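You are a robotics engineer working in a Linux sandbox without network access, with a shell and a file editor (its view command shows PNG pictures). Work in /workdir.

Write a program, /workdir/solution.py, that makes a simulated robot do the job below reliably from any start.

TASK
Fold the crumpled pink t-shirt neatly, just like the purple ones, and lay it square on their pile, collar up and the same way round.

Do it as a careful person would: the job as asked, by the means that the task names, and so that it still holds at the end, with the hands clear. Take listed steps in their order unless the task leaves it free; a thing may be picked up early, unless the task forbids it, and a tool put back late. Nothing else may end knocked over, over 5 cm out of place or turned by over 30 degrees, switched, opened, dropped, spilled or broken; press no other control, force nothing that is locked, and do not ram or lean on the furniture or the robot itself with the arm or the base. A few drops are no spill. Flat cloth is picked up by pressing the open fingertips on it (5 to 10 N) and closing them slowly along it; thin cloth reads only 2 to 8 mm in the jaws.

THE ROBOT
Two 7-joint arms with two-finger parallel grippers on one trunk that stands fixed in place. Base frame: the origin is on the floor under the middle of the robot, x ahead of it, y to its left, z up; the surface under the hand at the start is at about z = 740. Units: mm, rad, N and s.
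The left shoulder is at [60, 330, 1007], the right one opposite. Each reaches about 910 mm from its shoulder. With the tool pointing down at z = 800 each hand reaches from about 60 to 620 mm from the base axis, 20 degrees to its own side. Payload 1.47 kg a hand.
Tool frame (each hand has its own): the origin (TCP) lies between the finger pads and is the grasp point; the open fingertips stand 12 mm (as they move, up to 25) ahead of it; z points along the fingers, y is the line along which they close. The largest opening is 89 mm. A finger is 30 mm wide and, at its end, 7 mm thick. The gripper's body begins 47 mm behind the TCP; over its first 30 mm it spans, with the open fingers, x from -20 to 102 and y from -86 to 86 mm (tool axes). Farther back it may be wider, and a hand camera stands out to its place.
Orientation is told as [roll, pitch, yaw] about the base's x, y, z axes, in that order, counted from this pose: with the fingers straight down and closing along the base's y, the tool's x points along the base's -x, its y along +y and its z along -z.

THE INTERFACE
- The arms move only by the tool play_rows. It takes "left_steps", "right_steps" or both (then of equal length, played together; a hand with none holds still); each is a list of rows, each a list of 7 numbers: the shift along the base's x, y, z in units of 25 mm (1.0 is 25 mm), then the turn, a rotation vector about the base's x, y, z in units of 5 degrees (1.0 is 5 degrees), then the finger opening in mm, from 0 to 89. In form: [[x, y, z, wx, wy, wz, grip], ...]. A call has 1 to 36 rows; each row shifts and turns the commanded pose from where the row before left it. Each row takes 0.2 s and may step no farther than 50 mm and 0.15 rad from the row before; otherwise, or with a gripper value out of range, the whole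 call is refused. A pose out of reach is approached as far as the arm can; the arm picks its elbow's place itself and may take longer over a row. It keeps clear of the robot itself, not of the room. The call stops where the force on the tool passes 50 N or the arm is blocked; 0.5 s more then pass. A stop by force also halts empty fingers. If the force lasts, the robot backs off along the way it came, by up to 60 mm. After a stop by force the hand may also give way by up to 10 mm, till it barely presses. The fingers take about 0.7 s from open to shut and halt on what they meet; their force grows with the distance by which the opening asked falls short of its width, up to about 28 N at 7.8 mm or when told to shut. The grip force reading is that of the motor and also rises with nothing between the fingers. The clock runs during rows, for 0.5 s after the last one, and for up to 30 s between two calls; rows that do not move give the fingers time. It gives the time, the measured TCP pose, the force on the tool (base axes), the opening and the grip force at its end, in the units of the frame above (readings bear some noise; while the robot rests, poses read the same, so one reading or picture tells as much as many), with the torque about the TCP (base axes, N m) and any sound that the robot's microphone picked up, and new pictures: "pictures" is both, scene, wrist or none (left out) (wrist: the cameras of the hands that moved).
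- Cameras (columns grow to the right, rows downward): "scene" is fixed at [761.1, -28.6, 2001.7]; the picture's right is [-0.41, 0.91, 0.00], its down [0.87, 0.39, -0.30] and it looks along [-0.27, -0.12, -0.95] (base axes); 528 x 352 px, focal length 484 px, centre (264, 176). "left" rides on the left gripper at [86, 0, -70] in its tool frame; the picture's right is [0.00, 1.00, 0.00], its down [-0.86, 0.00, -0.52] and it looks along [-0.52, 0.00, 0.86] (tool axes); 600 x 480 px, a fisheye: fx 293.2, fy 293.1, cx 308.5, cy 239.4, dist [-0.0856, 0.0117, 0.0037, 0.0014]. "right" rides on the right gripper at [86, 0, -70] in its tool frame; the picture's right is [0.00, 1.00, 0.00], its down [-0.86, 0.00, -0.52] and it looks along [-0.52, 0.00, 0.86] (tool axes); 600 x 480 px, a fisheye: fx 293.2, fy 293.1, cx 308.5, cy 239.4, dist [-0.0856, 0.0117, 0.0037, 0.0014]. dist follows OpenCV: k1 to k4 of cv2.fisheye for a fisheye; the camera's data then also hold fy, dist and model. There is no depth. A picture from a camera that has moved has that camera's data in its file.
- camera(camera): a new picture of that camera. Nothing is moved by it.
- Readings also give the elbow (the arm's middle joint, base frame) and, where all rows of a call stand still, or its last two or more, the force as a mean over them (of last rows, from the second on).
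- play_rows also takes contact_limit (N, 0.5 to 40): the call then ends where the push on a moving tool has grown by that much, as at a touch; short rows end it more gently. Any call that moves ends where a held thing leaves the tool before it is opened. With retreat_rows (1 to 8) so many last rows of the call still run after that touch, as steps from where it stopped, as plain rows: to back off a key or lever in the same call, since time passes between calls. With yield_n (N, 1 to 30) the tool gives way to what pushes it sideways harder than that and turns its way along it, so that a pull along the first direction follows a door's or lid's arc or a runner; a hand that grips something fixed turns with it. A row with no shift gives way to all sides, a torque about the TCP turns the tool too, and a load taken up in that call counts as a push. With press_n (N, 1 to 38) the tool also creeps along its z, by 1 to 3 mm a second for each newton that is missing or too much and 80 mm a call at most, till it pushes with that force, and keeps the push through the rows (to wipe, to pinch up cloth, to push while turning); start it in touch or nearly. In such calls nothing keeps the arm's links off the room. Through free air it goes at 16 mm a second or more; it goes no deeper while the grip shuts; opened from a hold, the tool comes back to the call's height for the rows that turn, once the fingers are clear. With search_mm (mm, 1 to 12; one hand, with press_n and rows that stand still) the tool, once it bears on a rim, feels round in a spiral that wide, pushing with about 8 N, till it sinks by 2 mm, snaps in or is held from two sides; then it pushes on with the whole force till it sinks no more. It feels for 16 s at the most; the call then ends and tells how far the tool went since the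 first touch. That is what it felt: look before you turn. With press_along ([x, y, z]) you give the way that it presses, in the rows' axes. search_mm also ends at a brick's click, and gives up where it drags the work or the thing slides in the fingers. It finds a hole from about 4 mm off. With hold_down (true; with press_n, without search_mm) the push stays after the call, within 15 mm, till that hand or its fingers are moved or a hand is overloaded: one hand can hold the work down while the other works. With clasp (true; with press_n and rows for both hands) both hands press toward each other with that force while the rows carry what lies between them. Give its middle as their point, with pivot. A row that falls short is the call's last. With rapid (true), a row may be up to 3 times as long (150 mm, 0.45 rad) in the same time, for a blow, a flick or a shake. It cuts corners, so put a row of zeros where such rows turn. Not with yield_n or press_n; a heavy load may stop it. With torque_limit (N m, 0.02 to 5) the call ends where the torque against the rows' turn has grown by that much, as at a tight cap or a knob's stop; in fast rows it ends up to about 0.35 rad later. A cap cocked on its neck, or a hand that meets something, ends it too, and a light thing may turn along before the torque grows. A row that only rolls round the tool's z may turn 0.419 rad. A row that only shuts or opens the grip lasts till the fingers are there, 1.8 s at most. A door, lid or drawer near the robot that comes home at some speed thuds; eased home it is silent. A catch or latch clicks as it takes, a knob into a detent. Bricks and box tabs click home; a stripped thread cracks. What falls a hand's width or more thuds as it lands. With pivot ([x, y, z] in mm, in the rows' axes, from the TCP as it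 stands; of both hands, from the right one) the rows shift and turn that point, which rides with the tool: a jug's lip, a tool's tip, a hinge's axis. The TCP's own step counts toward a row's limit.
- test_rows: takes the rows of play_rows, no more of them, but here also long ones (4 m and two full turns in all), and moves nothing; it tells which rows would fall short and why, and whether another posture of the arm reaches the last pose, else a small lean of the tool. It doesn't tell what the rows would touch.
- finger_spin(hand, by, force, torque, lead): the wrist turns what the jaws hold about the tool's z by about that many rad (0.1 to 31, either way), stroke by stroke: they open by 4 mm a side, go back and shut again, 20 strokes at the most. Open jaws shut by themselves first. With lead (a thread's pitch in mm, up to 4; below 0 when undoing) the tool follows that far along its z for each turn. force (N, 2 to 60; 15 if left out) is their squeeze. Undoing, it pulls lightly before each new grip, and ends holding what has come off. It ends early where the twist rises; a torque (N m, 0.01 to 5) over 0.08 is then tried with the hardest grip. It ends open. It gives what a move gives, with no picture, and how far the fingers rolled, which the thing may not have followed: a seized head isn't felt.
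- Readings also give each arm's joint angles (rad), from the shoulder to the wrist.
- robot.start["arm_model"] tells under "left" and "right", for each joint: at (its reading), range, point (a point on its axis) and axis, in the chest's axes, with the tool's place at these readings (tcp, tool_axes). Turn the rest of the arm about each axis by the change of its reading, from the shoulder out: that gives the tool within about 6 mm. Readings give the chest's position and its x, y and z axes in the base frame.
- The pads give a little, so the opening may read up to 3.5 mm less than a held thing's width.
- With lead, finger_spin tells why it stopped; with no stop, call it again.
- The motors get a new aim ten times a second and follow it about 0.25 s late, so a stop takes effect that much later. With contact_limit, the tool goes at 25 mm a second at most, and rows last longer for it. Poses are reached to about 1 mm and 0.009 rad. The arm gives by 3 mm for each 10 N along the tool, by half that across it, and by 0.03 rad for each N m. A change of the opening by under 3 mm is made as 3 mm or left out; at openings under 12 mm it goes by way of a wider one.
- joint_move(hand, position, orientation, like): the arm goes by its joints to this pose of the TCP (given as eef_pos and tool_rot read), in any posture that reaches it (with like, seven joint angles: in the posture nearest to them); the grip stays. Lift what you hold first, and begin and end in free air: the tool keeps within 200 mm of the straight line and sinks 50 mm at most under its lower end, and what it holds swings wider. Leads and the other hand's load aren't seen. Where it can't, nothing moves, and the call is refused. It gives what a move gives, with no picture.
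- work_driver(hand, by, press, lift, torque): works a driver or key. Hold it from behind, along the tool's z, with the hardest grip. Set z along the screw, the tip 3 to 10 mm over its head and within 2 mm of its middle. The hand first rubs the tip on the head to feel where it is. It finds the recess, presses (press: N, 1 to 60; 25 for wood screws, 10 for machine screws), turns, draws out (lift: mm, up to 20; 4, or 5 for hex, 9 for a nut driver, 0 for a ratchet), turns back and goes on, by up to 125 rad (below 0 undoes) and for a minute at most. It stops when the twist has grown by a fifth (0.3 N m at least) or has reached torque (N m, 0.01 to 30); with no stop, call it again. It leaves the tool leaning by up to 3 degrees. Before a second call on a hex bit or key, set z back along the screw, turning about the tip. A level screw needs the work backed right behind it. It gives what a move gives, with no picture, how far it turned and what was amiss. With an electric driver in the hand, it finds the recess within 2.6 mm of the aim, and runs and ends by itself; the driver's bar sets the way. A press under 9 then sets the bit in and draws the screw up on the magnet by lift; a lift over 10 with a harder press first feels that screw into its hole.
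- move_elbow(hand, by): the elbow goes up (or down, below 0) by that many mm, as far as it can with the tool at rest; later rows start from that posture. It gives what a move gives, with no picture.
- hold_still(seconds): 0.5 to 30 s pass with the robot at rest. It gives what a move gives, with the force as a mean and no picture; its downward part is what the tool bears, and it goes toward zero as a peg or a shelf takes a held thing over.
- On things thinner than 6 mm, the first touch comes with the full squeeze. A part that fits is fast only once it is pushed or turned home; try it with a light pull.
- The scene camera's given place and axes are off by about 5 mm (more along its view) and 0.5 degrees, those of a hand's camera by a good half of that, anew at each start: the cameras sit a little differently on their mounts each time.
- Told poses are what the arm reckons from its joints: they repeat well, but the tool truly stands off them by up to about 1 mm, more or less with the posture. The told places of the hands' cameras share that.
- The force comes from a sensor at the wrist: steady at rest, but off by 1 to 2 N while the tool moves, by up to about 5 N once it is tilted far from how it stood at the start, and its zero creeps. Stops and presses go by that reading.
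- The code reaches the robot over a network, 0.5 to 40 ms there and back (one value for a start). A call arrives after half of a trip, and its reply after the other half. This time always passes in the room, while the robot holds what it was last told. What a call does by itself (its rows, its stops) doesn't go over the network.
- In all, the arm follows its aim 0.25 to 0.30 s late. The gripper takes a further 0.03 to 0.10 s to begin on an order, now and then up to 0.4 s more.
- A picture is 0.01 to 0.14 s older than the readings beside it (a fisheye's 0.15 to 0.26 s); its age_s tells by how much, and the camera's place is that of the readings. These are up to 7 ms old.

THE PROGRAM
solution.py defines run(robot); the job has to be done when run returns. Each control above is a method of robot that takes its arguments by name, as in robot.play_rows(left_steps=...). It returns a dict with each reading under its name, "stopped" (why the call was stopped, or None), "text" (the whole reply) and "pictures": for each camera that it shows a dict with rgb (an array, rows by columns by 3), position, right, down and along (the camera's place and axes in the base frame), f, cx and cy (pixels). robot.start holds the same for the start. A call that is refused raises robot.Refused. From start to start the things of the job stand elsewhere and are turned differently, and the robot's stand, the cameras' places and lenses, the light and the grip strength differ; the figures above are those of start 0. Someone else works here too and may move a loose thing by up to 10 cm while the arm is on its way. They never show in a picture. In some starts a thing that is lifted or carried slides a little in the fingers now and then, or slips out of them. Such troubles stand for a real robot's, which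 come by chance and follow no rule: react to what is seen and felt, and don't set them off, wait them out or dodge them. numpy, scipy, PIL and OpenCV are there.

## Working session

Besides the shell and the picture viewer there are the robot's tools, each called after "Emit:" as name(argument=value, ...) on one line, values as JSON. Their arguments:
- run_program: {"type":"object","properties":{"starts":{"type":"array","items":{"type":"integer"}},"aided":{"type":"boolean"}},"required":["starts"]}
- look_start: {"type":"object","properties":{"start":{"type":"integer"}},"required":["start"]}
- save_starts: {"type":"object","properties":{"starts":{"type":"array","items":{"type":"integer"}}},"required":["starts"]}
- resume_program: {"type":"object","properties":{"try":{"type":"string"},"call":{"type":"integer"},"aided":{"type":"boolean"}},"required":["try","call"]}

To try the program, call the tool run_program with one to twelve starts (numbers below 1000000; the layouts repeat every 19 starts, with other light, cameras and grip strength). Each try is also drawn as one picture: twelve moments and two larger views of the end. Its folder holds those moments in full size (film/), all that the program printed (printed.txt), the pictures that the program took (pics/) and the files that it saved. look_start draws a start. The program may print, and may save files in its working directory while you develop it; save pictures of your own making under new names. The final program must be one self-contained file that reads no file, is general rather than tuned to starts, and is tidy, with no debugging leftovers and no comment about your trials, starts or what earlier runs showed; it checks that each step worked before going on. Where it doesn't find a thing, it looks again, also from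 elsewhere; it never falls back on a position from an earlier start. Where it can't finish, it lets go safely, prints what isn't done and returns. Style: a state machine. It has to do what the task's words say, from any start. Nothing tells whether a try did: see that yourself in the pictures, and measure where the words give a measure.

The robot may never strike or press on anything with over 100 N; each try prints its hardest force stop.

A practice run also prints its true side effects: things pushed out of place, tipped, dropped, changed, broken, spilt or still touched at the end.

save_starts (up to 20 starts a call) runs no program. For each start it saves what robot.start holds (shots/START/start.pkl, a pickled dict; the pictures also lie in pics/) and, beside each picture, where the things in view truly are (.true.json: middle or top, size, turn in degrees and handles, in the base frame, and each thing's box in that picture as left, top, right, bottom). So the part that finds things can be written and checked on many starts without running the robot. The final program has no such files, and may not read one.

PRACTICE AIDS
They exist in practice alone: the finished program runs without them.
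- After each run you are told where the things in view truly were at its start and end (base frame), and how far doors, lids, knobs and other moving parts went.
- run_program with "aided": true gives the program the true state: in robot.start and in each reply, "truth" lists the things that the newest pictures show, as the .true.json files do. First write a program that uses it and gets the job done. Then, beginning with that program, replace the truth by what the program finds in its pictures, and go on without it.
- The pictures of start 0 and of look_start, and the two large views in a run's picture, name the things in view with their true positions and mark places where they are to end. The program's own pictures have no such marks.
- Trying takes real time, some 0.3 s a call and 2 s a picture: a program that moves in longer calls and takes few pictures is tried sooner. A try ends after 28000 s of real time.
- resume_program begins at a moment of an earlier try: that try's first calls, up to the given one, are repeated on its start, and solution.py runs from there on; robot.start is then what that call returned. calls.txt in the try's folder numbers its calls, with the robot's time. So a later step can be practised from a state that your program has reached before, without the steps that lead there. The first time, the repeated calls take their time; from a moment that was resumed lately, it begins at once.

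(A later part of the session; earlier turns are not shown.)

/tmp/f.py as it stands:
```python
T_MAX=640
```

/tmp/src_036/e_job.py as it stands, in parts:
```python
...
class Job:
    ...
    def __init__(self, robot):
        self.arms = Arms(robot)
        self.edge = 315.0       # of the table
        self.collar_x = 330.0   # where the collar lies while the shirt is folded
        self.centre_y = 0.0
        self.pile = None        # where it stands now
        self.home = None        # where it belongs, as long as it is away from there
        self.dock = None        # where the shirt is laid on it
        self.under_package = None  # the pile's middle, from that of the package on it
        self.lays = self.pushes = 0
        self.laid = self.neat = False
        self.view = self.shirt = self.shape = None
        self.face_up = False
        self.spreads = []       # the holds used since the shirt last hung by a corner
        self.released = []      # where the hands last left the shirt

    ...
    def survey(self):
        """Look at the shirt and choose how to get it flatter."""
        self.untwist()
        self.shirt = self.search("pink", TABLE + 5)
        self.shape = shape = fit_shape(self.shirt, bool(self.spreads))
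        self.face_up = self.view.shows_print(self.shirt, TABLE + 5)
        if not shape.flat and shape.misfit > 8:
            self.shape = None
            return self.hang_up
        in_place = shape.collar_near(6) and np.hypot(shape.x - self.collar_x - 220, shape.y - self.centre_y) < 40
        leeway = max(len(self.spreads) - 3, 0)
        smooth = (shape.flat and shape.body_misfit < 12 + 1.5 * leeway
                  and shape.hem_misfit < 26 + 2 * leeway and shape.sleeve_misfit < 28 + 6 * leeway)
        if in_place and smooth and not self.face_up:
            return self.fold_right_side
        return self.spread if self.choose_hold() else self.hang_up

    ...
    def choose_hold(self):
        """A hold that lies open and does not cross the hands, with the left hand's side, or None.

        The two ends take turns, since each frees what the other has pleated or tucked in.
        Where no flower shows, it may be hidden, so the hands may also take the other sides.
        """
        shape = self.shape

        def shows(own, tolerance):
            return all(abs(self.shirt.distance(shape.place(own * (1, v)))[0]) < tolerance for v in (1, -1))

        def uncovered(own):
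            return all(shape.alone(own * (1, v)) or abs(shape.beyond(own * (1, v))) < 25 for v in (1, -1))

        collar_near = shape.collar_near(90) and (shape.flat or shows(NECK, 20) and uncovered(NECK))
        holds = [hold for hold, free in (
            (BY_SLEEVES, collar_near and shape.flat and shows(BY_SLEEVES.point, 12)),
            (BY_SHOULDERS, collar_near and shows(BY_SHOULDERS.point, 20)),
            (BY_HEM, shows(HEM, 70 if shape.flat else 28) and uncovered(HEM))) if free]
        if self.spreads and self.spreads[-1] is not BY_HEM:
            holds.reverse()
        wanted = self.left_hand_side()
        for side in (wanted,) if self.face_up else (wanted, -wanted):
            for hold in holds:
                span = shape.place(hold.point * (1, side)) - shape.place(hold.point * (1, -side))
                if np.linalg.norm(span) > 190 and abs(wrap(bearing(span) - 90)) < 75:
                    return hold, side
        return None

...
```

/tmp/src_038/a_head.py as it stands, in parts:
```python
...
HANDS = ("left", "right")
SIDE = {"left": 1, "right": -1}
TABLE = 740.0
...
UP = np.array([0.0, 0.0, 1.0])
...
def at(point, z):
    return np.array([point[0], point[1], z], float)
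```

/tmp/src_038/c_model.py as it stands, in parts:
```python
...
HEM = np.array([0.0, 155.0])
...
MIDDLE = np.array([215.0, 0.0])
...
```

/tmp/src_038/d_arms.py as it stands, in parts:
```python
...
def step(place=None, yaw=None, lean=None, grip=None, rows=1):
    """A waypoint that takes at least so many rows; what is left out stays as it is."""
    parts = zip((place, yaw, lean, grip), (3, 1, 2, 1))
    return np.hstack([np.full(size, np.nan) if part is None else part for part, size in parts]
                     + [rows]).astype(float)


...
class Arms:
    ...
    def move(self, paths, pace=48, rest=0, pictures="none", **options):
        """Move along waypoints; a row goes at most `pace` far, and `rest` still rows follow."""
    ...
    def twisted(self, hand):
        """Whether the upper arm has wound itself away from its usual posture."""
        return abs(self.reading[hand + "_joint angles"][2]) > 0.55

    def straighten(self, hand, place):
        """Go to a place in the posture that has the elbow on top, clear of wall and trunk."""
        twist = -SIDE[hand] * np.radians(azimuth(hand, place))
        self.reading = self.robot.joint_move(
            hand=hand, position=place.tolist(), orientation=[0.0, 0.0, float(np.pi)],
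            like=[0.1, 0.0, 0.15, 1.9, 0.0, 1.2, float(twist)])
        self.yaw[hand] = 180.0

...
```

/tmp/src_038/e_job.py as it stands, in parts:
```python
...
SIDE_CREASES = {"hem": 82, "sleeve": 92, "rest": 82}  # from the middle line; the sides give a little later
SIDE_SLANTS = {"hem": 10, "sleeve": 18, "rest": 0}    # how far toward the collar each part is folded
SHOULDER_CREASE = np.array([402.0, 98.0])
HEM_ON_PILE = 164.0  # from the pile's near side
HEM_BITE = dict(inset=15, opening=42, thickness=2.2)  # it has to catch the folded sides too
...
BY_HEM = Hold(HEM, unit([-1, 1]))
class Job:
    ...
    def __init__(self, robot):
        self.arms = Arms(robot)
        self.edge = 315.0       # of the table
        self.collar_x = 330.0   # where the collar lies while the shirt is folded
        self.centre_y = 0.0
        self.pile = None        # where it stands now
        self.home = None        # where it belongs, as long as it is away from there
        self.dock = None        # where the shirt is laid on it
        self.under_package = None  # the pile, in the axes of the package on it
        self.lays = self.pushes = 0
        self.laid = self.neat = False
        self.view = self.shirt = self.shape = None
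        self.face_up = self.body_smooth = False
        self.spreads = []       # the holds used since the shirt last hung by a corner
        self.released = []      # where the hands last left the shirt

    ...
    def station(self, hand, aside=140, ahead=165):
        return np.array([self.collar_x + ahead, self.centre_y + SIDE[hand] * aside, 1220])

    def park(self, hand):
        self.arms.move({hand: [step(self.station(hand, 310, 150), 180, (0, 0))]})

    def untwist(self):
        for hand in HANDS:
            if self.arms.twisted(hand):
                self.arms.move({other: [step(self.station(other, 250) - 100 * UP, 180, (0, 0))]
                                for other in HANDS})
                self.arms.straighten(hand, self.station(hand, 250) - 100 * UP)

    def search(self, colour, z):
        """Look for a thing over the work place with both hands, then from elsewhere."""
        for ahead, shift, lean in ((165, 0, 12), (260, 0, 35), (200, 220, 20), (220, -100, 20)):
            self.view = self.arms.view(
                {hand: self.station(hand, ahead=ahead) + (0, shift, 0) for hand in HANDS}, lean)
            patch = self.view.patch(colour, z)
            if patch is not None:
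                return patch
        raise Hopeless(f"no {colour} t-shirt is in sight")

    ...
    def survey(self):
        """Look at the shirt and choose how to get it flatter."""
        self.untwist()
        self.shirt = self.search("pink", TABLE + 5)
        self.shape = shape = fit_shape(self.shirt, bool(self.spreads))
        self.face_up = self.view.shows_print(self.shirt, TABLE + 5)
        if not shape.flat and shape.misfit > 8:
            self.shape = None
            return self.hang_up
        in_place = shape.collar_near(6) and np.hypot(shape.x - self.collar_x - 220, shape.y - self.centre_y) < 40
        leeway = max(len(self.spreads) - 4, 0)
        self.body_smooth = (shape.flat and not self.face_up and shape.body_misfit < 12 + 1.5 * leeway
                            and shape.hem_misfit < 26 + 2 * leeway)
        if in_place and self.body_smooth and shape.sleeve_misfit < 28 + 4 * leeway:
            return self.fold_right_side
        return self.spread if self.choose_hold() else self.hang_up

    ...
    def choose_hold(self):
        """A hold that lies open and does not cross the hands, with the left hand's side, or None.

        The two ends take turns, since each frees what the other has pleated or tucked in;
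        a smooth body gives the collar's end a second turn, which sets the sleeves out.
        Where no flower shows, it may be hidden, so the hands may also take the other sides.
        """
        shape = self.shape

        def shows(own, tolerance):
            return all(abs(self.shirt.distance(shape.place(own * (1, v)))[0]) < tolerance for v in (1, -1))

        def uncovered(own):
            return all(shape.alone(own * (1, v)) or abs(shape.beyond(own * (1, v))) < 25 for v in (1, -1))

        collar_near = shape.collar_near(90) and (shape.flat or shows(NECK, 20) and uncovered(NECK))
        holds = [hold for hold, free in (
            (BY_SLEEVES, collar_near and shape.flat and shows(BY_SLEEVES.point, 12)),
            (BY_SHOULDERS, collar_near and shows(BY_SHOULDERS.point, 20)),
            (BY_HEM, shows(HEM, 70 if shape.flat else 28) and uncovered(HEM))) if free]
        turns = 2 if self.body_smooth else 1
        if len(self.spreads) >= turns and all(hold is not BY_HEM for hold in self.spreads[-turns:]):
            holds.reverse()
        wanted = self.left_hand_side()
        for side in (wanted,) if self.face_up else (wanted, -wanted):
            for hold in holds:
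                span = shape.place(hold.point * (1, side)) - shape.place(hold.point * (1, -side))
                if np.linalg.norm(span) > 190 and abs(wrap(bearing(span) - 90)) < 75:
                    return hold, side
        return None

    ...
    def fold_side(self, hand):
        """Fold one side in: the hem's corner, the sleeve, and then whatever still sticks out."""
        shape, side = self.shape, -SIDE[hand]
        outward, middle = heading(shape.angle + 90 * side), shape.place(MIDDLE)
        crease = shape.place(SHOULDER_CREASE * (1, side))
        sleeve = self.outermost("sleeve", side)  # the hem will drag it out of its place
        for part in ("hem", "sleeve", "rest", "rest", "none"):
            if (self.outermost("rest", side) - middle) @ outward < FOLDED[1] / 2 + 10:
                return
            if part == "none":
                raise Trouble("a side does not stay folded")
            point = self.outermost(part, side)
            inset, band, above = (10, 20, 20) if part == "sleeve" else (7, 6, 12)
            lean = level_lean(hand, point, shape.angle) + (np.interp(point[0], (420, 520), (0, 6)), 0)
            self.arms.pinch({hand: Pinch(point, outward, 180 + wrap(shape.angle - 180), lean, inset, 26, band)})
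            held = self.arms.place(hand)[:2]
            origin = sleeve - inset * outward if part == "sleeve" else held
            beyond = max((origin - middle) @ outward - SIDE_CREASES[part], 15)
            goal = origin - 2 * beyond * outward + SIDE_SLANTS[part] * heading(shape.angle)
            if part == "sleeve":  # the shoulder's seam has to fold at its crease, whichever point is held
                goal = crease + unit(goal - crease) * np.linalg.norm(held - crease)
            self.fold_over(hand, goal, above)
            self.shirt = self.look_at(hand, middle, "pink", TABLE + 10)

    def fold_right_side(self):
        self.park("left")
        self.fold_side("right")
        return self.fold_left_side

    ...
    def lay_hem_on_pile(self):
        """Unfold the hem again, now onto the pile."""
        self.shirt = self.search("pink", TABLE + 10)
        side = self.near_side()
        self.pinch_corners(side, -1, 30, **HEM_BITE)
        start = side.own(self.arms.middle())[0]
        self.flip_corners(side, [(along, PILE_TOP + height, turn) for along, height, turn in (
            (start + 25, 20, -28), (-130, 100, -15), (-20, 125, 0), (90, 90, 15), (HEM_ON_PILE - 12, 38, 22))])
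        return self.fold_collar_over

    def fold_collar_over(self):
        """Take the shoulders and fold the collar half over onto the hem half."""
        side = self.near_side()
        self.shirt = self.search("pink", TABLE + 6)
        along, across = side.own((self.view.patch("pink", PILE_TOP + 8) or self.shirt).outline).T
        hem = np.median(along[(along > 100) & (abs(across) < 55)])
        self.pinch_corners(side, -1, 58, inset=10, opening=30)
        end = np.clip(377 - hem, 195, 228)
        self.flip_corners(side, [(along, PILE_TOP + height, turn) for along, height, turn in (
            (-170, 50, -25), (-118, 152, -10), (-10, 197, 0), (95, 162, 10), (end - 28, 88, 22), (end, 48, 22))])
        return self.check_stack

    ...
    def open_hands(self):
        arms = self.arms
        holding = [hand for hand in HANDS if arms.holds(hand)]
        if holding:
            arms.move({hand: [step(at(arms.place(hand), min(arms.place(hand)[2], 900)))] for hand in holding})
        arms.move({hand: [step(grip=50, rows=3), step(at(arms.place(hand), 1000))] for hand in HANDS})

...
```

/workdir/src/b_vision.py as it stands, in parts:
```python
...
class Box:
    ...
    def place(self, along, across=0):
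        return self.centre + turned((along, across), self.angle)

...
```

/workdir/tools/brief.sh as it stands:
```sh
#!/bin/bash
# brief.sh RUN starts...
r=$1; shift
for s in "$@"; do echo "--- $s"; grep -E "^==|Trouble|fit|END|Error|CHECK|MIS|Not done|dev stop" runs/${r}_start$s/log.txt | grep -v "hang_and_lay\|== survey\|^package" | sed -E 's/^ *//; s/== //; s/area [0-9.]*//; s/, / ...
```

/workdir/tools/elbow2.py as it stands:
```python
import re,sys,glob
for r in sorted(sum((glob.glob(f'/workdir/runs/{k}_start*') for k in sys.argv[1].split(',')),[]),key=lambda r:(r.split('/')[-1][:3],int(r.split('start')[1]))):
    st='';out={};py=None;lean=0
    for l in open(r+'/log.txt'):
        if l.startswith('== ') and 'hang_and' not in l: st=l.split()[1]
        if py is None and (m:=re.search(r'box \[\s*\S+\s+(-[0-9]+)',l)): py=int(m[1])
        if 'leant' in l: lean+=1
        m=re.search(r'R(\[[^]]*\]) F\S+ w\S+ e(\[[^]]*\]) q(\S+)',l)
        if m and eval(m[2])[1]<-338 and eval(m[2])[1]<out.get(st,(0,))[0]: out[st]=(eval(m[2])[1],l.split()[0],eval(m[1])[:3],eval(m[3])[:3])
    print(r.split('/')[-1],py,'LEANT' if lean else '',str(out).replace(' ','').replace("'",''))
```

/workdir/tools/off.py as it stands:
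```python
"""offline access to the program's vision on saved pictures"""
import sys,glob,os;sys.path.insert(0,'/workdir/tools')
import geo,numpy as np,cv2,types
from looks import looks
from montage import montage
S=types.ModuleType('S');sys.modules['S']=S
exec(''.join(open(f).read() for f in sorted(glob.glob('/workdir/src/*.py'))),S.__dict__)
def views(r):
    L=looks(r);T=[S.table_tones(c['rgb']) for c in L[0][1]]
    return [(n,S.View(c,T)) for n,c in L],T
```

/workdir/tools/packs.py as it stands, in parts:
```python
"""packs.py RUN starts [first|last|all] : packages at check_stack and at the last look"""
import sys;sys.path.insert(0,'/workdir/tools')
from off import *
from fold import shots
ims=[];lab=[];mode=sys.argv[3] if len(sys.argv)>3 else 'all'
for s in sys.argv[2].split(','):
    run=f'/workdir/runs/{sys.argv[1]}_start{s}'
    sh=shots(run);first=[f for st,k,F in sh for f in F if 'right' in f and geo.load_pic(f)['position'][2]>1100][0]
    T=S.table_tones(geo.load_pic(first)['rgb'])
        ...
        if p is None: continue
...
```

```bash
cd /workdir; python - <<'E'
p='src/e_job.py';s=open(p).read()
def rep(a,b,n=1):
    global s
    assert s.count(a)==n,(a,s.count(a))
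    s=s.replace(a,b)
rep('''SIDE_SLANTS = {"hem": 10, "sleeve": 18, "rest": 0}    # how far toward the collar each part is folded
SHOULDER_CREASE = np.array([402.0, 98.0])
HEM_ON_PILE = 164.0 ''','''SIDE_SLANTS = {"hem": 10, "sleeve": 14, "rest": 0}    # how far toward the collar each part is folded
SHOULDER_CREASE = np.array([402.0, 98.0])
CREASE_SHIFT = np.array([0.0, 5.0])  # toward the side that is folded first, which creeps inward
HEM_ON_PILE = 160.0 ''')
rep('''    def park(self, hand):
        self.arms.move({hand: [step(self.station(hand, 310, 150), 180, (0, 0))]})

    def untwist(self):
        for hand in HANDS:
            if self.arms.twisted(hand):
                self.arms.move({other: [step(self.station(other, 250) - 100 * UP, 180, (0, 0))]
                                for other in HANDS})
                self.arms.straighten(hand, self.station(hand, 250) - 100 * UP)

    def search(self, colour, z):
        """Look for a thing over the work place with both hands, then from elsewhere."""
''','''    def untwist(self):
        """Straighten wound-up arms, well stretched out: drawn in, they would swing the elbow out."""
        places = {hand: np.array([610, self.centre_y + 250 * side, 1020]) for hand, side in SIDE.items()}
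        for hand in HANDS:
            if self.arms.twisted(hand):
                self.arms.move({other: [step(places[other], 180, (5, 0))] for other in HANDS})
                self.arms.straighten(hand, places[hand])

    def park(self, hand):
        self.untwist()
        self.arms.move({hand: [step(self.station(hand, 310, 150), 180, (0, 0))]})

    def search(self, colour, z):
        """Look for a thing over the work place with both hands, then from elsewhere."""
        self.untwist()
''')
rep('''        self.untwist()
        self.shirt = self.search("pink", TABLE + 5)
''','''        self.shirt = self.search("pink", TABLE + 5)
''')
rep('''        leeway = max(len(self.spreads) - 4, 0)
        self.body_smooth = (shape.flat and not self.face_up and shape.body_misfit < 12 + 1.5 * leeway
                            and shape.hem_misfit < 26 + 2 * leeway)
        if in_place and self.body_smooth and shape.sleeve_misfit < 28 + 4 * leeway:
            return self.fold_right_side
''','''        leeway = max(len(self.spreads) - 3, 0)
        smooth = (shape.body_misfit < 11 + 1.3 * leeway and shape.hem_misfit < 25 + 2 * leeway
                  and shape.sleeve_misfit < 28 + 7 * leeway)
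        if shape.flat and not self.face_up and in_place and smooth:
            return self.fold_right_side
''')
rep("self.face_up = self.body_smooth = False","self.face_up = False")
rep('''        The two ends take turns, since each frees what the other has pleated or tucked in;
        a smooth body gives the collar's end a second turn, which sets the sleeves out.
''','''        The two ends take turns, since each frees what the other has pleated or tucked in.
''')
rep("shows(HEM, 70 if shape.flat else 28)","shows(HEM, 110 if shape.flat else 28)")
rep('''        turns = 2 if self.body_smooth else 1
        if len(self.spreads) >= turns and all(hold is not BY_HEM for hold in self.spreads[-turns:]):
''','''        if self.spreads and self.spreads[-1] is not BY_HEM:
''')
rep('''shape.place(MIDDLE)
        crease = shape.place(SHOULDER_CREASE * (1, side))''','''shape.place(MIDDLE + CREASE_SHIFT)
        crease = shape.place(SHOULDER_CREASE * (1, side) + CREASE_SHIFT)''')
rep('''            self.untwist()
            self.park("left")
            self.pile = self.look_at''','''            self.park("left")
            self.pile = self.look_at''')
rep('''            self.untwist()
            shirt = self.search("pink", TABLE + 10)''','''            shirt = self.search("pink", TABLE + 10)''')
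rep("end = np.clip(377 - hem, 195, 228)","end = np.clip(369 - hem, 191, 224)")
rep('''        arms.move({hand: [step(grip=50, rows=3), step(at(arms.place(hand), 1000))] for hand in HANDS})''',
'''        arms.move({hand: [step(grip=50, rows=3), step(np.maximum(arms.place(hand), (-np.inf, -np.inf, 1000)))]
                   for hand in HANDS})''')
s=s.replace('''step(np.maximum(arms.place(hand), (-np.inf, -np.inf, 1000)))]''','''step(at(arms.place(hand), max(arms.place(hand)[2], 1000)))]''')
open(p,'w').write(s)
E
grep -n "untwist\|body_smooth" src/*.py; grep -c "" src/e_job.py; for r in 036 038; do tools/brief.sh $r $(ls runs | grep ^${r}_ | sed 's/.*start//') | sed 's/fold_right_side.*//; s/get_ready|hang_up|stretch|//' | cut -c1-500; done
```

```text
src/e_job.py:69:    def untwist(self):
src/e_job.py:78:        self.untwist()
src/e_job.py:83:        self.untwist()
src/e_job.py:534:            self.untwist()
594
--- 39
[236,125,54,5,48,26,15] |spread|[182 flat 8,18,14,84] |spread|[183 flat 4,16,13,42] |spread|[178 flat 2,9,9,19] |

--- 45
[220,138,12,6,31,35,31] |spread|[174 flat 5,26,8,43] |spread|[184 flat 4,17,7,38] |spread|[182 flat 3,11,7,19] |

--- 47
[225,135,40,2,14,11,19] |spread|[179 flat 4,9,9,48] |spread|[180 flat 6,5,29,51] |spread|[180 flat 2,11,9,12] |

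--- 48
[225,130,55,2,17,12,15] |spread|[168 flat 10,24,31,78] |spread|[179 flat 5,8,6,55] |spread|[182 flat 2,8,6,33] |spread|[180 flat 4,8,5,38] |spread|[180 flat 2,10,8,8] |

--- 49
[223,133,57,1,7,8,10] |spread|[184 flat 5,10,14,44] |spread|[177 flat 4,12,10,45] |spread|[181 flat 2,10,8,11] |

--- 50
[221,137,20,4,17,20,18] |spread|[169 flat 6,14,25,38] |spread|[179 flat 4,9,5,44] |spread|[179 flat 2,6,4,42] |spread|[180 flat 4,7,5,48] |spread|[181 flat 3,9,10,45] |spread|[180 flat 4,8,5,49] |spread|[181 flat 2,6,6,21] |

--- 51
[224,134,43,1,9,5,14] |spread|[182 flat 5,50,22,56] |spread|[183 flat 7,51,22,78] |spread|[181 flat 4,15,6,77] |spread|[182 flat 5,14,26,45] |spread|[180 flat 3,13,17,20] |spread|[182 flat 5,16,26,54] |spread|[179 flat 3,6,8,33] |

--- 52
[227,133,41,2,12,20,22] |spread|[167 flat 5,15,26,25] |spread|[181 flat 4,8,5,35] |spread|[182 flat 1,12,5,11] |

--- 53
[356,1,137,2,8,7,15] |spread|[177 flat 5,11,23,50] |spread|[178 flat 4,4,20,46] |spread|[179 flat 5,4,20,49] |spread|[182 flat 4,9,6,53] |spread|[181 flat 4,11,14,28] |

--- 54
[358,2,115,2,6,9,17] |spread|[180 flat 5,21,32,24] |spread|[181 flat 5,14,35,14] |spread|[182 flat 5,9,13,46] |spread|[182 flat 3,10,8,27] |

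--- 55
[228,134,43,2,18,13,18] |spread|[182 flat 6,29,7,64] |spread|[183 flat 4,9,6,52] |spread|[180 flat 3,5,6,30] |spread|[182 flat 5,8,5,46] |spread|[177 flat 2,7,6,28] |

--- 56
[227,134,37,3,13,11,21] |spread|[176 flat 9,33,20,52] |spread|[179 flat 6,6,32,42] |spread|[182 flat 3,18,12,12] |spread|[182 flat 6,22,13,58] |spread|[181 flat 2,17,8,9] |

--- 57
[226,132,41,2,19,6,22] |spread|[182 flat 4,15,11,50] |spread|[181 flat 4,15,9,53] |spread|[181 flat 4,6,16,51] |spread|[182 flat 4,10,5,48] |spread|[179 flat 3,12,6,52] |spread|[180 flat 3,14,10,42] |spread|[180 flat 2,11,7,11] |

--- 59
[355,15,144,4,13,26,19] |spread|[182 flat 5,20,14,55] |spread|[179 flat 4,8,14,39] |spread|[179 flat 5,12,5,48] |spread|[180 flat 4,5,6,48] |spread|[181 flat 3,6,6,43] |spread|[179 flat 5,7,8,50] |spread|[182 flat 3,5,6,37] |

--- 60
[357 flat 5,22,23,20] |spread|[193 flat 12,41,58,108] |spread|[172 flat 6,14,14,68] |spread|[180 flat 9,6,50,75] |spread|[180 flat 4,13,9,59] |spread|[179 flat 3,12,8,61] |spread|[180 flat 5,13,11,61] |spread|[179 flat 4,11,8,61] |spread|[179 flat 4,12,9,61] |spread|[177 flat 4,9,7,56] |spread|[181 flat 2,10,9,10] |

--- 61
[225,135,38,2,4,28,19] |spread|[180 flat 12,72,52,66] |spread|[171 flat 12,44,40,90] |spread|[185 flat 11,39,31,84] |spread|[182 flat 5,12,23,67] |spread|[181 flat 8,11,30,68] |spread|[181 flat 3,6,7,58] |spread|[180 flat 4,7,9,52] |spread|[180 flat 7,10,27,56] |spread|[181 flat 4,8,10,49] |spread|[180 flat 4,9,12,47] |

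--- 62
[358 flat 7,29,20,13] |spread|[190 flat 6,48,20,52] |spread|[181 flat 3,7,8,41] |spread|[179 flat 3,6,10,27] |

--- 65
[210,146,-10,4,17,18,25] |hang_up|stretch|[353,5,61,3,17,24,19] |spread|[180 flat 6,13,34,23] |hang_up|stretch|[220,136,62,3,7,7,25] |spread|[178 flat 5,12,7,51] |spread|[182 flat 5,10,7,57] |spread|[180 flat 8,8,47,46] |spread|[182 flat 2,3,4,22] |

--- 68
[236,119,66,3,32,10,12] |spread|[175 flat 7,17,18,62] |spread|[182 flat 4,9,5,63] |spread|[180 flat 3,7,8,56] |spread|[181 flat 3,8,9,56] |spread|[181 flat 4,10,7,57] |spread|[180 flat 3,6,5,54] |spread|[182 flat 3,7,6,55] |spread|[180 flat 5,13,5,60] |spread|[182 flat 3,13,5,32] |

--- 70
[230,131,49,3,36,23,19] |spread|[178 flat 6,12,10,66] |spread|[182 flat 6,7,9,68] |spread|[180 flat 4,6,19,42] |spread|[182 flat 2,4,9,12] |

--- 71
[351,2,99,3,16,23,37] |spread|[176 flat 5,23,12,62] |spread|[179 flat 6,8,35,59] |spread|[181 flat 4,9,8,56] |spread|[180 flat 4,8,5,64] |spread|[179 flat 4,4,4,74] |spread|[181 flat 3,5,5,43] |spread|[180 flat 3,13,5,42] |spread|[180 flat 2,5,7,16] |

--- 72
[229,131,62,3,43,26,12] |spread|[183 flat 5,23,6,76] |spread|[182 flat 4,15,8,61] |spread|[180 flat 5,8,13,49] |spread|[180 flat 2,6,7,12] |

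--- 73
[315,43,-13,3,13,10,18] |spread|[167 flat 11,6,55,53] |spread|[181 flat 7,9,31,39] |spread|[183 flat 3,6,10,25] |

--- 74
[226,134,28,4,19,21,24] |spread|[180 flat 13,99,73,92] |spread|[180 flat 15,86,62,78] |spread|[181 flat 15,82,59,77] |spread|[182 flat 15,74,60,78] |spread|[183 flat 14,77,63,81] |spread|[169 flat 13,18,64,99] |spread|[182 flat 5,14,6,56] |spread|[183 flat 4,9,6,57] |spread|[182 flat 3,8,6,59] |spread|[180 flat 5,12,7,52] |spread|[183 flat 3,8,5,57] |spread|[181 flat 3,11,9,51] |
```

```bash
cd /workdir; sed -i 's/step(places\[other\], 180, (5, 0))/step(places[other], 180, (0, 0))/' src/e_job.py; echo "T_MAX=760" > /tmp/f.py; ./build.sh dev /tmp/f.py; timeout 500 python tools/mock.py 2>&1 | tail -15
```

```text
#114 t=231.0 n=7 dt=1.9 real=0  L[610,288,1020,180,0,0] F[-0.0,-1.0,-0.0] w50.0 e[67,317,1304] q[0.6,-0.1,0.1,1.9,0.0,1.4,-2.4] R[610,-212,1020,180,0,0] F[0.0,1.0,0.0] w50.0 e[25,-206,1275] q[-1.0,-0.6,0.7,2.0,0.4,1.6,2.8]
#115 t=233.0 n=0 dt=2.0 real=0  R[610,-212,1020,180,0,0] F[0.0,1.0,0.0] w50.0 e[25,-206,1275] q[-1.0,-0.6,0.7,2.0,0.4,1.6,2.8]
#116 t=234.5 n=5 dt=1.5 real=0  L[496,348,1220,180,0,0] F[0.2,-0.9,-0.3] w50.0 e[67,317,1304] q[0.6,-0.1,0.1,1.9,0.0,1.4,-2.4]
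#117 t=236.6 n=8 dt=2.1 real=0 PIC R[628,59,1165,180,24,4] F[-0.4,0.9,0.2] w89.0 e[25,-206,1275] q[-1.0,-0.6,0.7,2.0,0.4,1.6,2.8]
#118 t=238.5 n=7 dt=1.9 real=0  L[610,288,1020,180,0,0] F[-0.0,-1.0,-0.0] w50.0 e[67,317,1304] q[0.6,-0.1,0.1,1.9,0.0,1.4,-2.4] R[610,-212,1020,180,0,0] F[0.0,1.0,0.0] w89.0 e[25,-206,1275] q[-1.0,-0.6,0.7,2.0,0.4,1.6,2.8]
#119 t=240.5 n=0 dt=2.0 real=0  R[610,-212,1020,180,0,0] F[0.0,1.0,0.0] w89.0 e[25,-206,1275] q[-1.0,-0.6,0.7,2.0,0.4,1.6,2.8]
#120 t=242.4 n=7 dt=1.9 real=0 PIC L[511,178,1220,180,12,0] F[-0.0,-1.0,-0.0] w89.0 e[67,317,1304] q[0.6,-0.1,0.1,1.9,0.0,1.4,-2.4] R[511,-102,1220,180,12,0] F[0.0,1.0,0.0] w89.0 e[25,-206,1275] q[-1.0,-0.6,0.7,2.0,0.4,1.6,2.8]
#121 t=243.7 n=4 dt=1.3 real=0 PIC L[606,178,1220,180,35,0] F[-0.0,-1.0,-0.0] w89.0 e[67,317,1304] q[0.6,-0.1,0.1,1.9,0.0,1.4,-2.4] R[606,-102,1220,180,35,0] F[0.0,1.0,0.0] w89.0 e[25,-206,1275] q[-1.0,-0.6,0.7,2.0,0.4,1.6,2.8]
#122 t=245.4 n=6 dt=1.7 real=0 PIC L[546,398,1220,180,20,0] F[-0.0,-1.0,-0.0] w89.0 e[67,317,1304] q[0.6,-0.1,0.1,1.9,0.0,1.4,-2.4] R[546,118,1220,180,27,6] F[0.0,1.0,0.0] w89.0 e[25,-206,1275] q[-1.0,-0.6,0.7,2.0,0.4,1.6,2.8]
#123 t=247.5 n=8 dt=2.1 real=0 PIC L[566,78,1220,180,20,0] F[-0.0,-1.0,-0.0] w89.0 e[67,317,1304] q[0.6,-0.1,0.1,1.9,0.0,1.4,-2.4] R[566,-202,1220,180,20,0] F[0.0,1.0,0.0] w89.0 e[25,-206,1275] q[-1.0,-0.6,0.7,2.0,0.4,1.6,2.8]
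Trouble: no purple t-shirt is in sight
Not done: the pink shirt does not lie neatly folded on the pile.
Not done: the pile is not back in its place.
END t 247.49999999999994 real 7 edge 316.0 collar 346.0 cy 38.0
```

Emit:
run_program(starts=[76,77,78,79,80,81,82,83,84,85,86,87], aided=true)

```text
start 76: the program ran to its end; ended at 767 s after 312 calls; force stops 0; side effects: none; picture: runs/039_start76/film.png
truly, at the start (base frame, mm): pink t-shirt middle [659.0, -186.0, 772.0], its own corners (two of the hem, then the upper outer ends) [[641.0, -232.0, 741.0], [646.0, -167.0, 741.0], [645.0, -100.0, 741.0], [695.0, -252.0, 741.0]], the middle of its top edge [657.0, -142.0, 779.0], 19% lying open
truly, at the end (base frame, mm): pink t-shirt middle [650.0, 74.0, 749.0], its own corners (two of the hem, then the upper outer ends) [[486.0, -66.0, 752.0], [702.0, -172.0, 744.0], [595.0, 83.0, 741.0], [588.0, 236.0, 741.0]], the middle of its top edge [682.0, 246.0, 764.0], 59% lying open

start 77: the program ran to its end; ended at 765 s after 300 calls; force stops 0; side effects: none; picture: runs/039_start77/film.png
truly, at the start (base frame, mm): pink t-shirt middle [657.0, -220.0, 772.0], its own corners (two of the hem, then the upper outer ends) [[644.0, -268.0, 741.0], [642.0, -203.0, 741.0], [635.0, -136.0, 741.0], [699.0, -282.0, 741.0]], the middle of its top edge [651.0, -177.0, 779.0], 18% lying open
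truly, at the end (base frame, mm): pink t-shirt middle [385.0, -131.0, 774.0], its own corners (two of the hem, then the upper outer ends) [[460.0, -149.0, 742.0], [365.0, -38.0, 748.0], [383.0, -79.0, 747.0], [458.0, -127.0, 776.0]], the middle of its top edge [440.0, -151.0, 747.0], 16% lying open

start 78: the program ran to its end; ended at 838 s after 329 calls; force stops 0; side effects: none; picture: runs/039_start78/film.png
truly, at the start (base frame, mm): pink t-shirt middle [669.0, -165.0, 773.0], its own corners (two of the hem, then the upper outer ends) [[655.0, -212.0, 741.0], [655.0, -147.0, 741.0], [647.0, -80.0, 741.0], [711.0, -227.0, 741.0]], the middle of its top edge [664.0, -121.0, 779.0], 19% lying open
truly, at the end (base frame, mm): pink t-shirt middle [939.0, -190.0, 816.0], its own corners (two of the hem, then the upper outer ends) [[986.0, -159.0, 815.0], [993.0, -204.0, 816.0], [965.0, -178.0, 824.0], [932.0, -115.0, 817.0]], the middle of its top edge [1057.0, -181.0, 792.0], 29% lying open

start 79: the program ran to its end; ended at 846 s after 334 calls; force stops 0; side effects: none; picture: runs/039_start79/film.png
truly, at the start (base frame, mm): pink t-shirt middle [554.0, -276.0, 772.0], its own corners (two of the hem, then the upper outer ends) [[520.0, -313.0, 741.0], [548.0, -254.0, 741.0], [572.0, -191.0, 741.0], [563.0, -351.0, 741.0]], the middle of its top edge [568.0, -235.0, 779.0], 18% lying open
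truly, at the end (base frame, mm): pink t-shirt middle [828.0, -193.0, 817.0], its own corners (two of the hem, then the upper outer ends) [[878.0, -175.0, 820.0], [882.0, -211.0, 814.0], [824.0, -196.0, 827.0], [812.0, -126.0, 811.0]], the middle of its top edge [942.0, -201.0, 804.0], 25% lying open

start 80: the program ran to its end; ended at 337 s after 124 calls; force stops 0; side effects: none; picture: runs/039_start80/film.png
truly, at the start (base frame, mm): pink t-shirt middle [613.0, -184.0, 772.0], its own corners (two of the hem, then the upper outer ends) [[609.0, -234.0, 741.0], [596.0, -170.0, 741.0], [576.0, -105.0, 741.0], [666.0, -237.0, 741.0]], the middle of its top edge [600.0, -143.0, 779.0], 18% lying open
truly, at the end (base frame, mm): pink t-shirt middle [868.0, -190.0, 818.0], its own corners (two of the hem, then the upper outer ends) [[908.0, -189.0, 813.0], [913.0, -210.0, 816.0], [922.0, -134.0, 829.0], [829.0, -143.0, 811.0]], the middle of its top edge [988.0, -189.0, 804.0], 27% lying open

start 81: the program ran to its end; ended at 850 s after 341 calls; force stops 0; side effects: none; picture: runs/039_start81/film.png
truly, at the start (base frame, mm): pink t-shirt middle [601.0, -268.0, 772.0], its own corners (two of the hem, then the upper outer ends) [[592.0, -317.0, 741.0], [585.0, -252.0, 741.0], [573.0, -186.0, 741.0], [648.0, -327.0, 741.0]], the middle of its top edge [592.0, -226.0, 779.0], 19% lying open
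truly, at the end (base frame, mm): pink t-shirt middle [827.0, -198.0, 816.0], its own corners (two of the hem, then the upper outer ends) [[879.0, -181.0, 817.0], [889.0, -216.0, 813.0], [847.0, -175.0, 826.0], [797.0, -121.0, 814.0]], the middle of its top edge [948.0, -196.0, 809.0], 29% lying open

start 82: the program ran to its end; ended at 362 s after 139 calls; force stops 0; side effects: none; picture: runs/039_start82/film.png
truly, at the start (base frame, mm): pink t-shirt middle [611.0, -100.0, 772.0], its own corners (two of the hem, then the upper outer ends) [[588.0, -144.0, 741.0], [600.0, -80.0, 741.0], [606.0, -13.0, 741.0], [639.0, -169.0, 741.0]], the middle of its top edge [614.0, -56.0, 779.0], 18% lying open
truly, at the end (base frame, mm): pink t-shirt middle [873.0, -134.0, 818.0], its own corners (two of the hem, then the upper outer ends) [[919.0, -95.0, 816.0], [908.0, -203.0, 808.0], [910.0, -87.0, 830.0], [854.0, -75.0, 816.0]], the middle of its top edge [992.0, -142.0, 805.0], 26% lying open

start 83: the program ran to its end; ended at 909 s after 343 calls; force stops 0; side effects: tee pile was pushed out of place; picture: runs/039_start83/film.png
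truly, at the start (base frame, mm): pink t-shirt middle [630.0, -103.0, 772.0], its own corners (two of the hem, then the upper outer ends) [[628.0, -153.0, 741.0], [612.0, -89.0, 741.0], [589.0, -26.0, 741.0], [685.0, -154.0, 741.0]], the middle of its top edge [615.0, -62.0, 779.0], 18% lying open
truly, at the end (base frame, mm): pink t-shirt middle [621.0, 75.0, 817.0], its own corners (two of the hem, then the upper outer ends) [[666.0, 101.0, 808.0], [666.0, 65.0, 813.0], [624.0, 27.0, 821.0], [626.0, 137.0, 813.0]], the middle of its top edge [736.0, 76.0, 806.0], 27% lying open; folded purple t-shirt middle [638.0, 73.0, 792.0], turned -91.0 degrees; folded purple t-shirt middle [642.0, 66.0, 771.0], turned -90.0 degrees; folded purple t-shirt middle [647.0, 70.0, 750.0], turned -92.0 degrees

start 84: the program ran to its end; ended at 371 s after 146 calls; force stops 0; side effects: none; picture: runs/039_start84/film.png
truly, at the start (base frame, mm): pink t-shirt middle [608.0, -111.0, 772.0], its own corners (two of the hem, then the upper outer ends) [[611.0, -161.0, 741.0], [589.0, -100.0, 741.0], [560.0, -39.0, 741.0], [668.0, -157.0, 741.0]], the middle of its top edge [589.0, -72.0, 779.0], 19% lying open
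truly, at the end (base frame, mm): pink t-shirt middle [875.0, -146.0, 817.0], its own corners (two of the hem, then the upper outer ends) [[922.0, -137.0, 822.0], [947.0, -164.0, 819.0], [876.0, -134.0, 831.0], [872.0, -104.0, 818.0]], the middle of its top edge [987.0, -156.0, 805.0], 27% lying open

start 85: the program ran to its end; ended at 446 s after 173 calls; force stops 0; side effects: none; picture: runs/039_start85/film.png
truly, at the start (base frame, mm): pink t-shirt middle [639.0, -161.0, 772.0], its own corners (two of the hem, then the upper outer ends) [[625.0, -209.0, 741.0], [625.0, -144.0, 741.0], [618.0, -77.0, 741.0], [681.0, -224.0, 741.0]], the middle of its top edge [634.0, -118.0, 779.0], 18% lying open
truly, at the end (base frame, mm): pink t-shirt middle [874.0, -188.0, 816.0], its own corners (two of the hem, then the upper outer ends) [[932.0, -158.0, 808.0], [913.0, -213.0, 811.0], [893.0, -175.0, 817.0], [831.0, -115.0, 811.0]], the middle of its top edge [996.0, -195.0, 804.0], 29% lying open

start 86: the program ran to its end; ended at 764 s after 312 calls; force stops 0; side effects: tee pile was pushed out of place; picture: runs/039_start86/film.png
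truly, at the start (base frame, mm): pink t-shirt middle [646.0, -165.0, 772.0], its own corners (two of the hem, then the upper outer ends) [[630.0, -212.0, 741.0], [633.0, -147.0, 741.0], [630.0, -79.0, 741.0], [684.0, -230.0, 741.0]], the middle of its top edge [643.0, -121.0, 779.0], 18% lying open
truly, at the end (base frame, mm): pink t-shirt middle [680.0, 48.0, 817.0], its own corners (two of the hem, then the upper outer ends) [[719.0, 55.0, 818.0], [718.0, 32.0, 814.0], [701.0, 72.0, 818.0], [661.0, 148.0, 805.0]], the middle of its top edge [804.0, 35.0, 796.0], 29% lying open; folded purple t-shirt middle [681.0, 47.0, 792.0], turned -91.0 degrees; folded purple t-shirt middle [686.0, 40.0, 771.0], turned -90.0 degrees; folded purple t-shirt middle [690.0, 44.0, 750.0], turned -92.0 degrees

start 87: the program ran to its end; ended at 768 s after 307 calls; force stops 1, the hardest at 50 N; side effects: none; picture: runs/039_start87/film.png
truly, at the start (base frame, mm): pink t-shirt middle [618.0, -203.0, 772.0], its own corners (two of the hem, then the upper outer ends) [[587.0, -242.0, 741.0], [611.0, -182.0, 741.0], [629.0, -117.0, 741.0], [633.0, -277.0, 741.0]], the middle of its top edge [629.0, -161.0, 779.0], 19% lying open
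truly, at the end (base frame, mm): pink t-shirt middle [639.0, 17.0, 749.0], its own corners (two of the hem, then the upper outer ends) [[475.0, 100.0, 751.0], [703.0, 276.0, 749.0], [516.0, 64.0, 759.0], [583.0, -171.0, 741.0]], the middle of its top edge [639.0, -146.0, 746.0], 56% lying open
```

```bash
cd /workdir; tools/brief.sh 039 76 77 78 79 80 81 82 83 84 85 86 87 | sed -E 's/\[[0-9]+ flat [0-9,]*\] \|spread\|/s/g; s/fold_right_side\|fold_left_side\|turn_hem_back\|draw_pile\|lay_hem_on_pile\|fold_collar_over\|check_stack/FOLD/g; s/return_pile\|follow_pile\|/R/g'; python tools/elbow2.py 039 | cut -c1-700
```

```text
--- 76
get_ready|hang_up|stretch|[316,43,-21,3,24,24,11] |spread|ss[283,169,70,7,1,32,57] |hang_up|stretch|[175,201,13,11,58,124,59] |hang_up|stretch|[111,91,3,13,40,145,47] |hang_up|stretch|[21,338,7,6,38,50,12] |hang_up|stretch|[52,305,20,2,11,9,13] |spread|[183 flat 8,9,39,57] |hang_up|stretch|[222,136,64,2,5,13,27] |spread|ss[181 flat 1,5,6,13] |FOLD|MIS 20 size 228 188 tips [-14,-8] fill 90|CHECK  [[-2,8],[0,-10]] neat False|take_off|[137,82,0,14,20,287,237] |hang_up|stretch|[29,329,0,2,25,7,11] |hang_up|stretch|[57,300,17,3,19,15,21] |hang_up|dev stop|END t 766 real 4555 edge 266 collar 300 cy 90|

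--- 77
get_ready|hang_up|stretch|[227,135,48,1,7,16,14] |spread|ss[180 flat 2,14,9,11] |FOLD|MIS 28 size 228 192 tips [-16,4] fill 87|CHECK  [[10,7],[-12,-5]] neat False|take_off|[347,263,9,13,9,293,241] |hang_up|stretch|[260,98,19,3,29,28,18] |hang_up|stretch|[354,5,90,2,12,12,13] |spread|sssss[180 flat 4,13,9,45] |FOLD|MIS 28 size 234 204 tips [-18,-8] fill 87|CHECK  [[4,10],[3,6]] neat False|take_off|[315,93,-1,13,18,272,223] |hang_up|dev stop|END t 765 real 4050 edge 270 collar 300 cy 90|

--- 78
get_ready|hang_up|stretch|[227,134,19,5,23,24,30] |hang_up|stretch|[221,139,79,2,5,13,22] |hang_up|stretch|[217,142,56,2,8,10,14] |spread|ss[182 flat 2,24,6,10] |FOLD|MIS 29 size 237 187 tips [-12,12] fill 86|CHECK  [[18,4],[-9,-6]] neat False|take_off|[131,72,-21,13,19,243,219] |hang_up|stretch|[136,222,62,1,8,7,13] |spread|ssss[180 flat 3,8,9,38] |FOLD|MIS 15 size 238 194 tips [1,15] fill 89|CHECK  [[21,3],[-12,2]] neat True|RMIS 15 size 234 194 tips [3,15] fill 90|RMIS 18 size 224 196 tips [10,-18] fill 89|return_pile|finish|END t 837 real 4561 edge 318 collar 348 cy 45|

--- 79
get_ready|hang_up|stretch|[227,134,40,2,4,9,21] |spread|ssss[181 flat 2,8,6,13] |FOLD|MIS 20 size 227 191 tips [-20,-6] fill 89|CHECK  [[0,8],[0,-8]] neat False|take_off|[95,265,5,13,16,259,217] |hang_up|stretch|[286,72,90,1,11,12,5] |spread|[177 flat 10,19,43,65] |hang_up|stretch|[230,129,61,2,13,7,14] |spread|ssssss[179 flat 2,12,8,41] |FOLD|MIS 16 size 221 188 tips [-11,-5] fill 89|CHECK  [[-7,-5],[-3,5]] neat True|RMIS 17 size 216 186 tips [-11,-7] fill 90|RMIS 14 size 214 186 tips [-9,-7] fill 90|return_pile|finish|END t 846 real 4482 edge 224 collar 300 cy 90|

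--- 80
get_ready|hang_up|stretch|[227,132,48,2,21,10,21] |spread|ss[181 flat 2,14,6,13] |FOLD|MIS 19 size 237 188 tips [5,15] fill 86|CHECK  [[8,-3],[-1,2]] neat True|RMIS 18 size 233 188 tips [-1,10] fill 87|RMIS 21 size 231 187 tips [6,15] fill 87|return_pile|finish|END t 336 real 1886 edge 272 collar 302 cy 44|

--- 81
get_ready|hang_up|stretch|[228,133,23,3,14,19,25] |spread|ss[181 flat 2,9,7,15] |FOLD|MIS 32 size 260 192 tips [-12,4] fill 88|CHECK  [[30,1],[0,1]] neat False|take_off|[269,269,-1,13,8,245,199] |hang_up|stretch|[233,130,20,6,27,75,90] |hang_up|stretch|[122,92,-6,11,103,75,9] |hang_up|stretch|[329,29,-3,2,9,13,8] |spread|sssss[181 flat 3,14,12,43] |FOLD|MIS 10 size 237 190 tips [0,8] fill 90|CHECK  [[14,-11],[-5,12]] neat True|RMIS 14 size 236 188 tips [0,8] fill 90|RMIS 11 size 233 188 tips [3,9] fill 90|return_pile|finish|END t 850 real 4733 edge 216 collar 300 cy 90|

--- 82
get_ready|hang_up|stretch|ssss[181 flat 3,19,9,10] |FOLD|MIS 17 size 228 186 tips [-5,3] fill 91|CHECK  [[-1,4],[-1,-8]] neat True|RMIS 14 size 226 184 tips [-4,8] fill 91|RMIS 14 size 226 184 tips [-6,0] fill 91|return_pile|finish|END t 362 real 2010 edge 268 collar 300 cy 90|

--- 83
get_ready|hang_up|stretch|[224,136,75,4,35,24,16] |spread|ssssss[180 flat 2,8,5,27] |FOLD|MIS 25 size 242 186 tips [-25,3] fill 90|CHECK  [[23,0],[-13,-1]] neat False|take_off|[202,272,-0,12,20,228,210] |hang_up|stretch|[84,267,3,11,81,60,10] |hang_up|stretch|[357,0,113,3,9,26,44] |spread|sssssssss[179 flat 2,7,9,26] |FOLD|MIS 28 size 225 201 tips [3,11] fill 86|CHECK  [[2,4],[-4,6]] neat False|take_off|dev stop|END t 908 real 4934 edge 270 collar 300 cy 90|

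--- 84
get_ready|hang_up|stretch|[230,133,62,3,41,17,27] |spread|ssss[179 flat 2,11,9,18] |FOLD|MIS 9 size 222 194 tips [-9,-9] fill 90|CHECK  [[-4,-3],[-4,7]] neat True|RMIS 11 size 223 194 tips [-11,-9] fill 90|RMIS 9 size 222 195 tips [-9,-7] fill 91|return_pile|finish|END t 371 real 2065 edge 272 collar 302 cy 90|

--- 85
get_ready|hang_up|stretch|ssssssss[180 flat 3,3,7,55] |FOLD|MIS 18 size 231 198 tips [-8,4] fill 88|CHECK  [[4,0],[-2,8]] neat True|RMIS 17 size 232 196 tips [-12,-4] fill 88|RMIS 20 size 234 198 tips [-11,3] fill 87|return_pile|finish|END t 446 real 2431 edge 274 collar 304 cy 46|

--- 86
get_ready|hang_up|stretch|[313,46,-37,3,20,8,24] |spread|ssss[182 flat 2,10,12,27] |FOLD|MIS 20 size 238 198 tips [-11,-11] fill 89|CHECK  [[11,4],[-3,4]] neat False|take_off|[315,279,-6,13,16,271,234] |hang_up|stretch|[10,339,96,1,6,7,15] |spread|[180 flat 3,13,15,15] |hang_up|stretch|[221,136,90,2,12,17,21] |spread|ss[181 flat 2,11,9,10] |FOLD|MIS 28 size 239 194 tips [-21,-9] fill 88|CHECK  [[19,4],[-9,2]] neat False|take_off|dev stop|END t 764 real 3854 edge 320 collar 350 cy 51|

--- 87
get_ready|hang_up|stretch|[222,136,33,3,11,15,11] |spread|ssssssss[179 flat 3,7,7,54] |FOLD|MIS 28 size 234 194 tips [-11,-1] fill 86|CHECK  [[8,-5],[-4,9]] neat False|take_off|[153,81,-8,14,20,270,241] |hang_up|stretch|[217,138,78,2,7,4,49] |spread|s[177 flat 2,6,7,21] |fold_right_side|fold_left_side|turn_hem_back|Trouble: stopped in row 4 (right hand): the force on the tool passed its limit at 50 N (the readings are from after the stop)|let_go|[2,268,-4,6,9,21,85] |hang_up|stretch|[307,51,16,3,14,23,12] |hang_up|dev stop|END t 768 real 4447 edge 318 collar 348 cy 90|

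039_start76 -138  {stretch:(-339,#20,[380,-214,1105],[0.2,-0.5,0.1]),hang_up:(-343,#300,[466,-290,775],[-0.3,0.2,0.4])}
039_start77 -138  {stretch:(-339,#20,[380,-209,1104],[0.2,-0.5,0.1]),fold_left_side:(-341,#67,[450,-220,1220],[0.8,-0.1,-0.4])}
039_start78 -190  {stretch:(-356,#201,[700,-219,773],[-0.2,0.9,0.6]),spread:(-339,#82,[346,-104,1198],[0.5,-0.3,0.1]),hang_up:(-376,#190,[519,-290,775],[-0.5,0.4,0.6]),survey:(-349,#203,[610,-205,1019],[-0.4,0.4,0.7])}
039_start79 -189  {stretch:(-346,#23,[340,-209,1104],[0.2,-0.6,0.1]),take_off:(-358,#143,[372,-194,953],[0.4,-0.4,0.0])}
039_start80 -191  {spread:(-344,#38,[340,-104,1197],[0.5,-0.3,0.1]),fold_left_side:(-345,#66,[453,-265,1220],[0.6,-0.2,-0.4]),turn_hem_back:(-349,#84,[306,-16,892],[0.9,-0.3,-0.1])}
039_start81 -188  {stretch:(-373,#23,[339,-206,1105],[0.4,-0.6,0.0]),fold_left_side:(-345,#70,[450,-219,1220],[0.9,-0.1,-0.6]),take_off:(-360,#135,[364,-193,954],[0.4,-0.5,0.0])}
039_start82 -140  {stretch:(-348,#20,[380,-195,1104],[0.3,-0.4,0.1]),fold_left_side:(-347,#75,[450,-220,1219],[0.9,-0.2,-0.6])}
039_start83 -143  {stretch:(-345,#20,[380,-188,1104],[0.3,-0.4,0.1]),fold_left_side:(-353,#101,[449,-220,1219],[1.1,-0.2,-0.7]),turn_hem_back:(-339,#119,[302,26,895],[1.4,-0.2,-0.5]),hang_up:(-352,#194,[470,-290,775],[-0.4,0.2,0.5])}
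039_start84 -139  {fold_left_side:(-339,#84,[452,-220,1219],[0.8,-0.1,-0.5])}
039_start85 -189  {spread:(-357,#83,[340,-101,1197],[0.8,-0.3,-0.1]),fold_left_side:(-353,#109,[453,-264,1220],[0.8,-0.2,-0.5]),turn_hem_back:(-354,#127,[305,-11,895],[1.0,-0.2,-0.2])}
039_start86 -184  {spread:(-352,#56,[348,-100,1197],[0.7,-0.3,-0.1]),hang_up:(-372,#164,[520,-290,775],[-0.5,0.4,0.6]),stretch:(-339,#174,[700,-186,772],[-0.1,1.0,0.5]),survey:(-345,#176,[610,-200,1020],[-0.3,0.4,0.7])}
039_start87 -136  {stretch:(-346,#22,[380,-217,1105],[0.2,-0.5,0.1]),hang_up:(-342,#212,[348,-146,897],[0.4,-0.3,0.2])}
```

```bash
cd /workdir; python tools/packs.py 039 76,77,78,79,80,81,82,83,84,85,86,87 first
```

```text
(no output)
```

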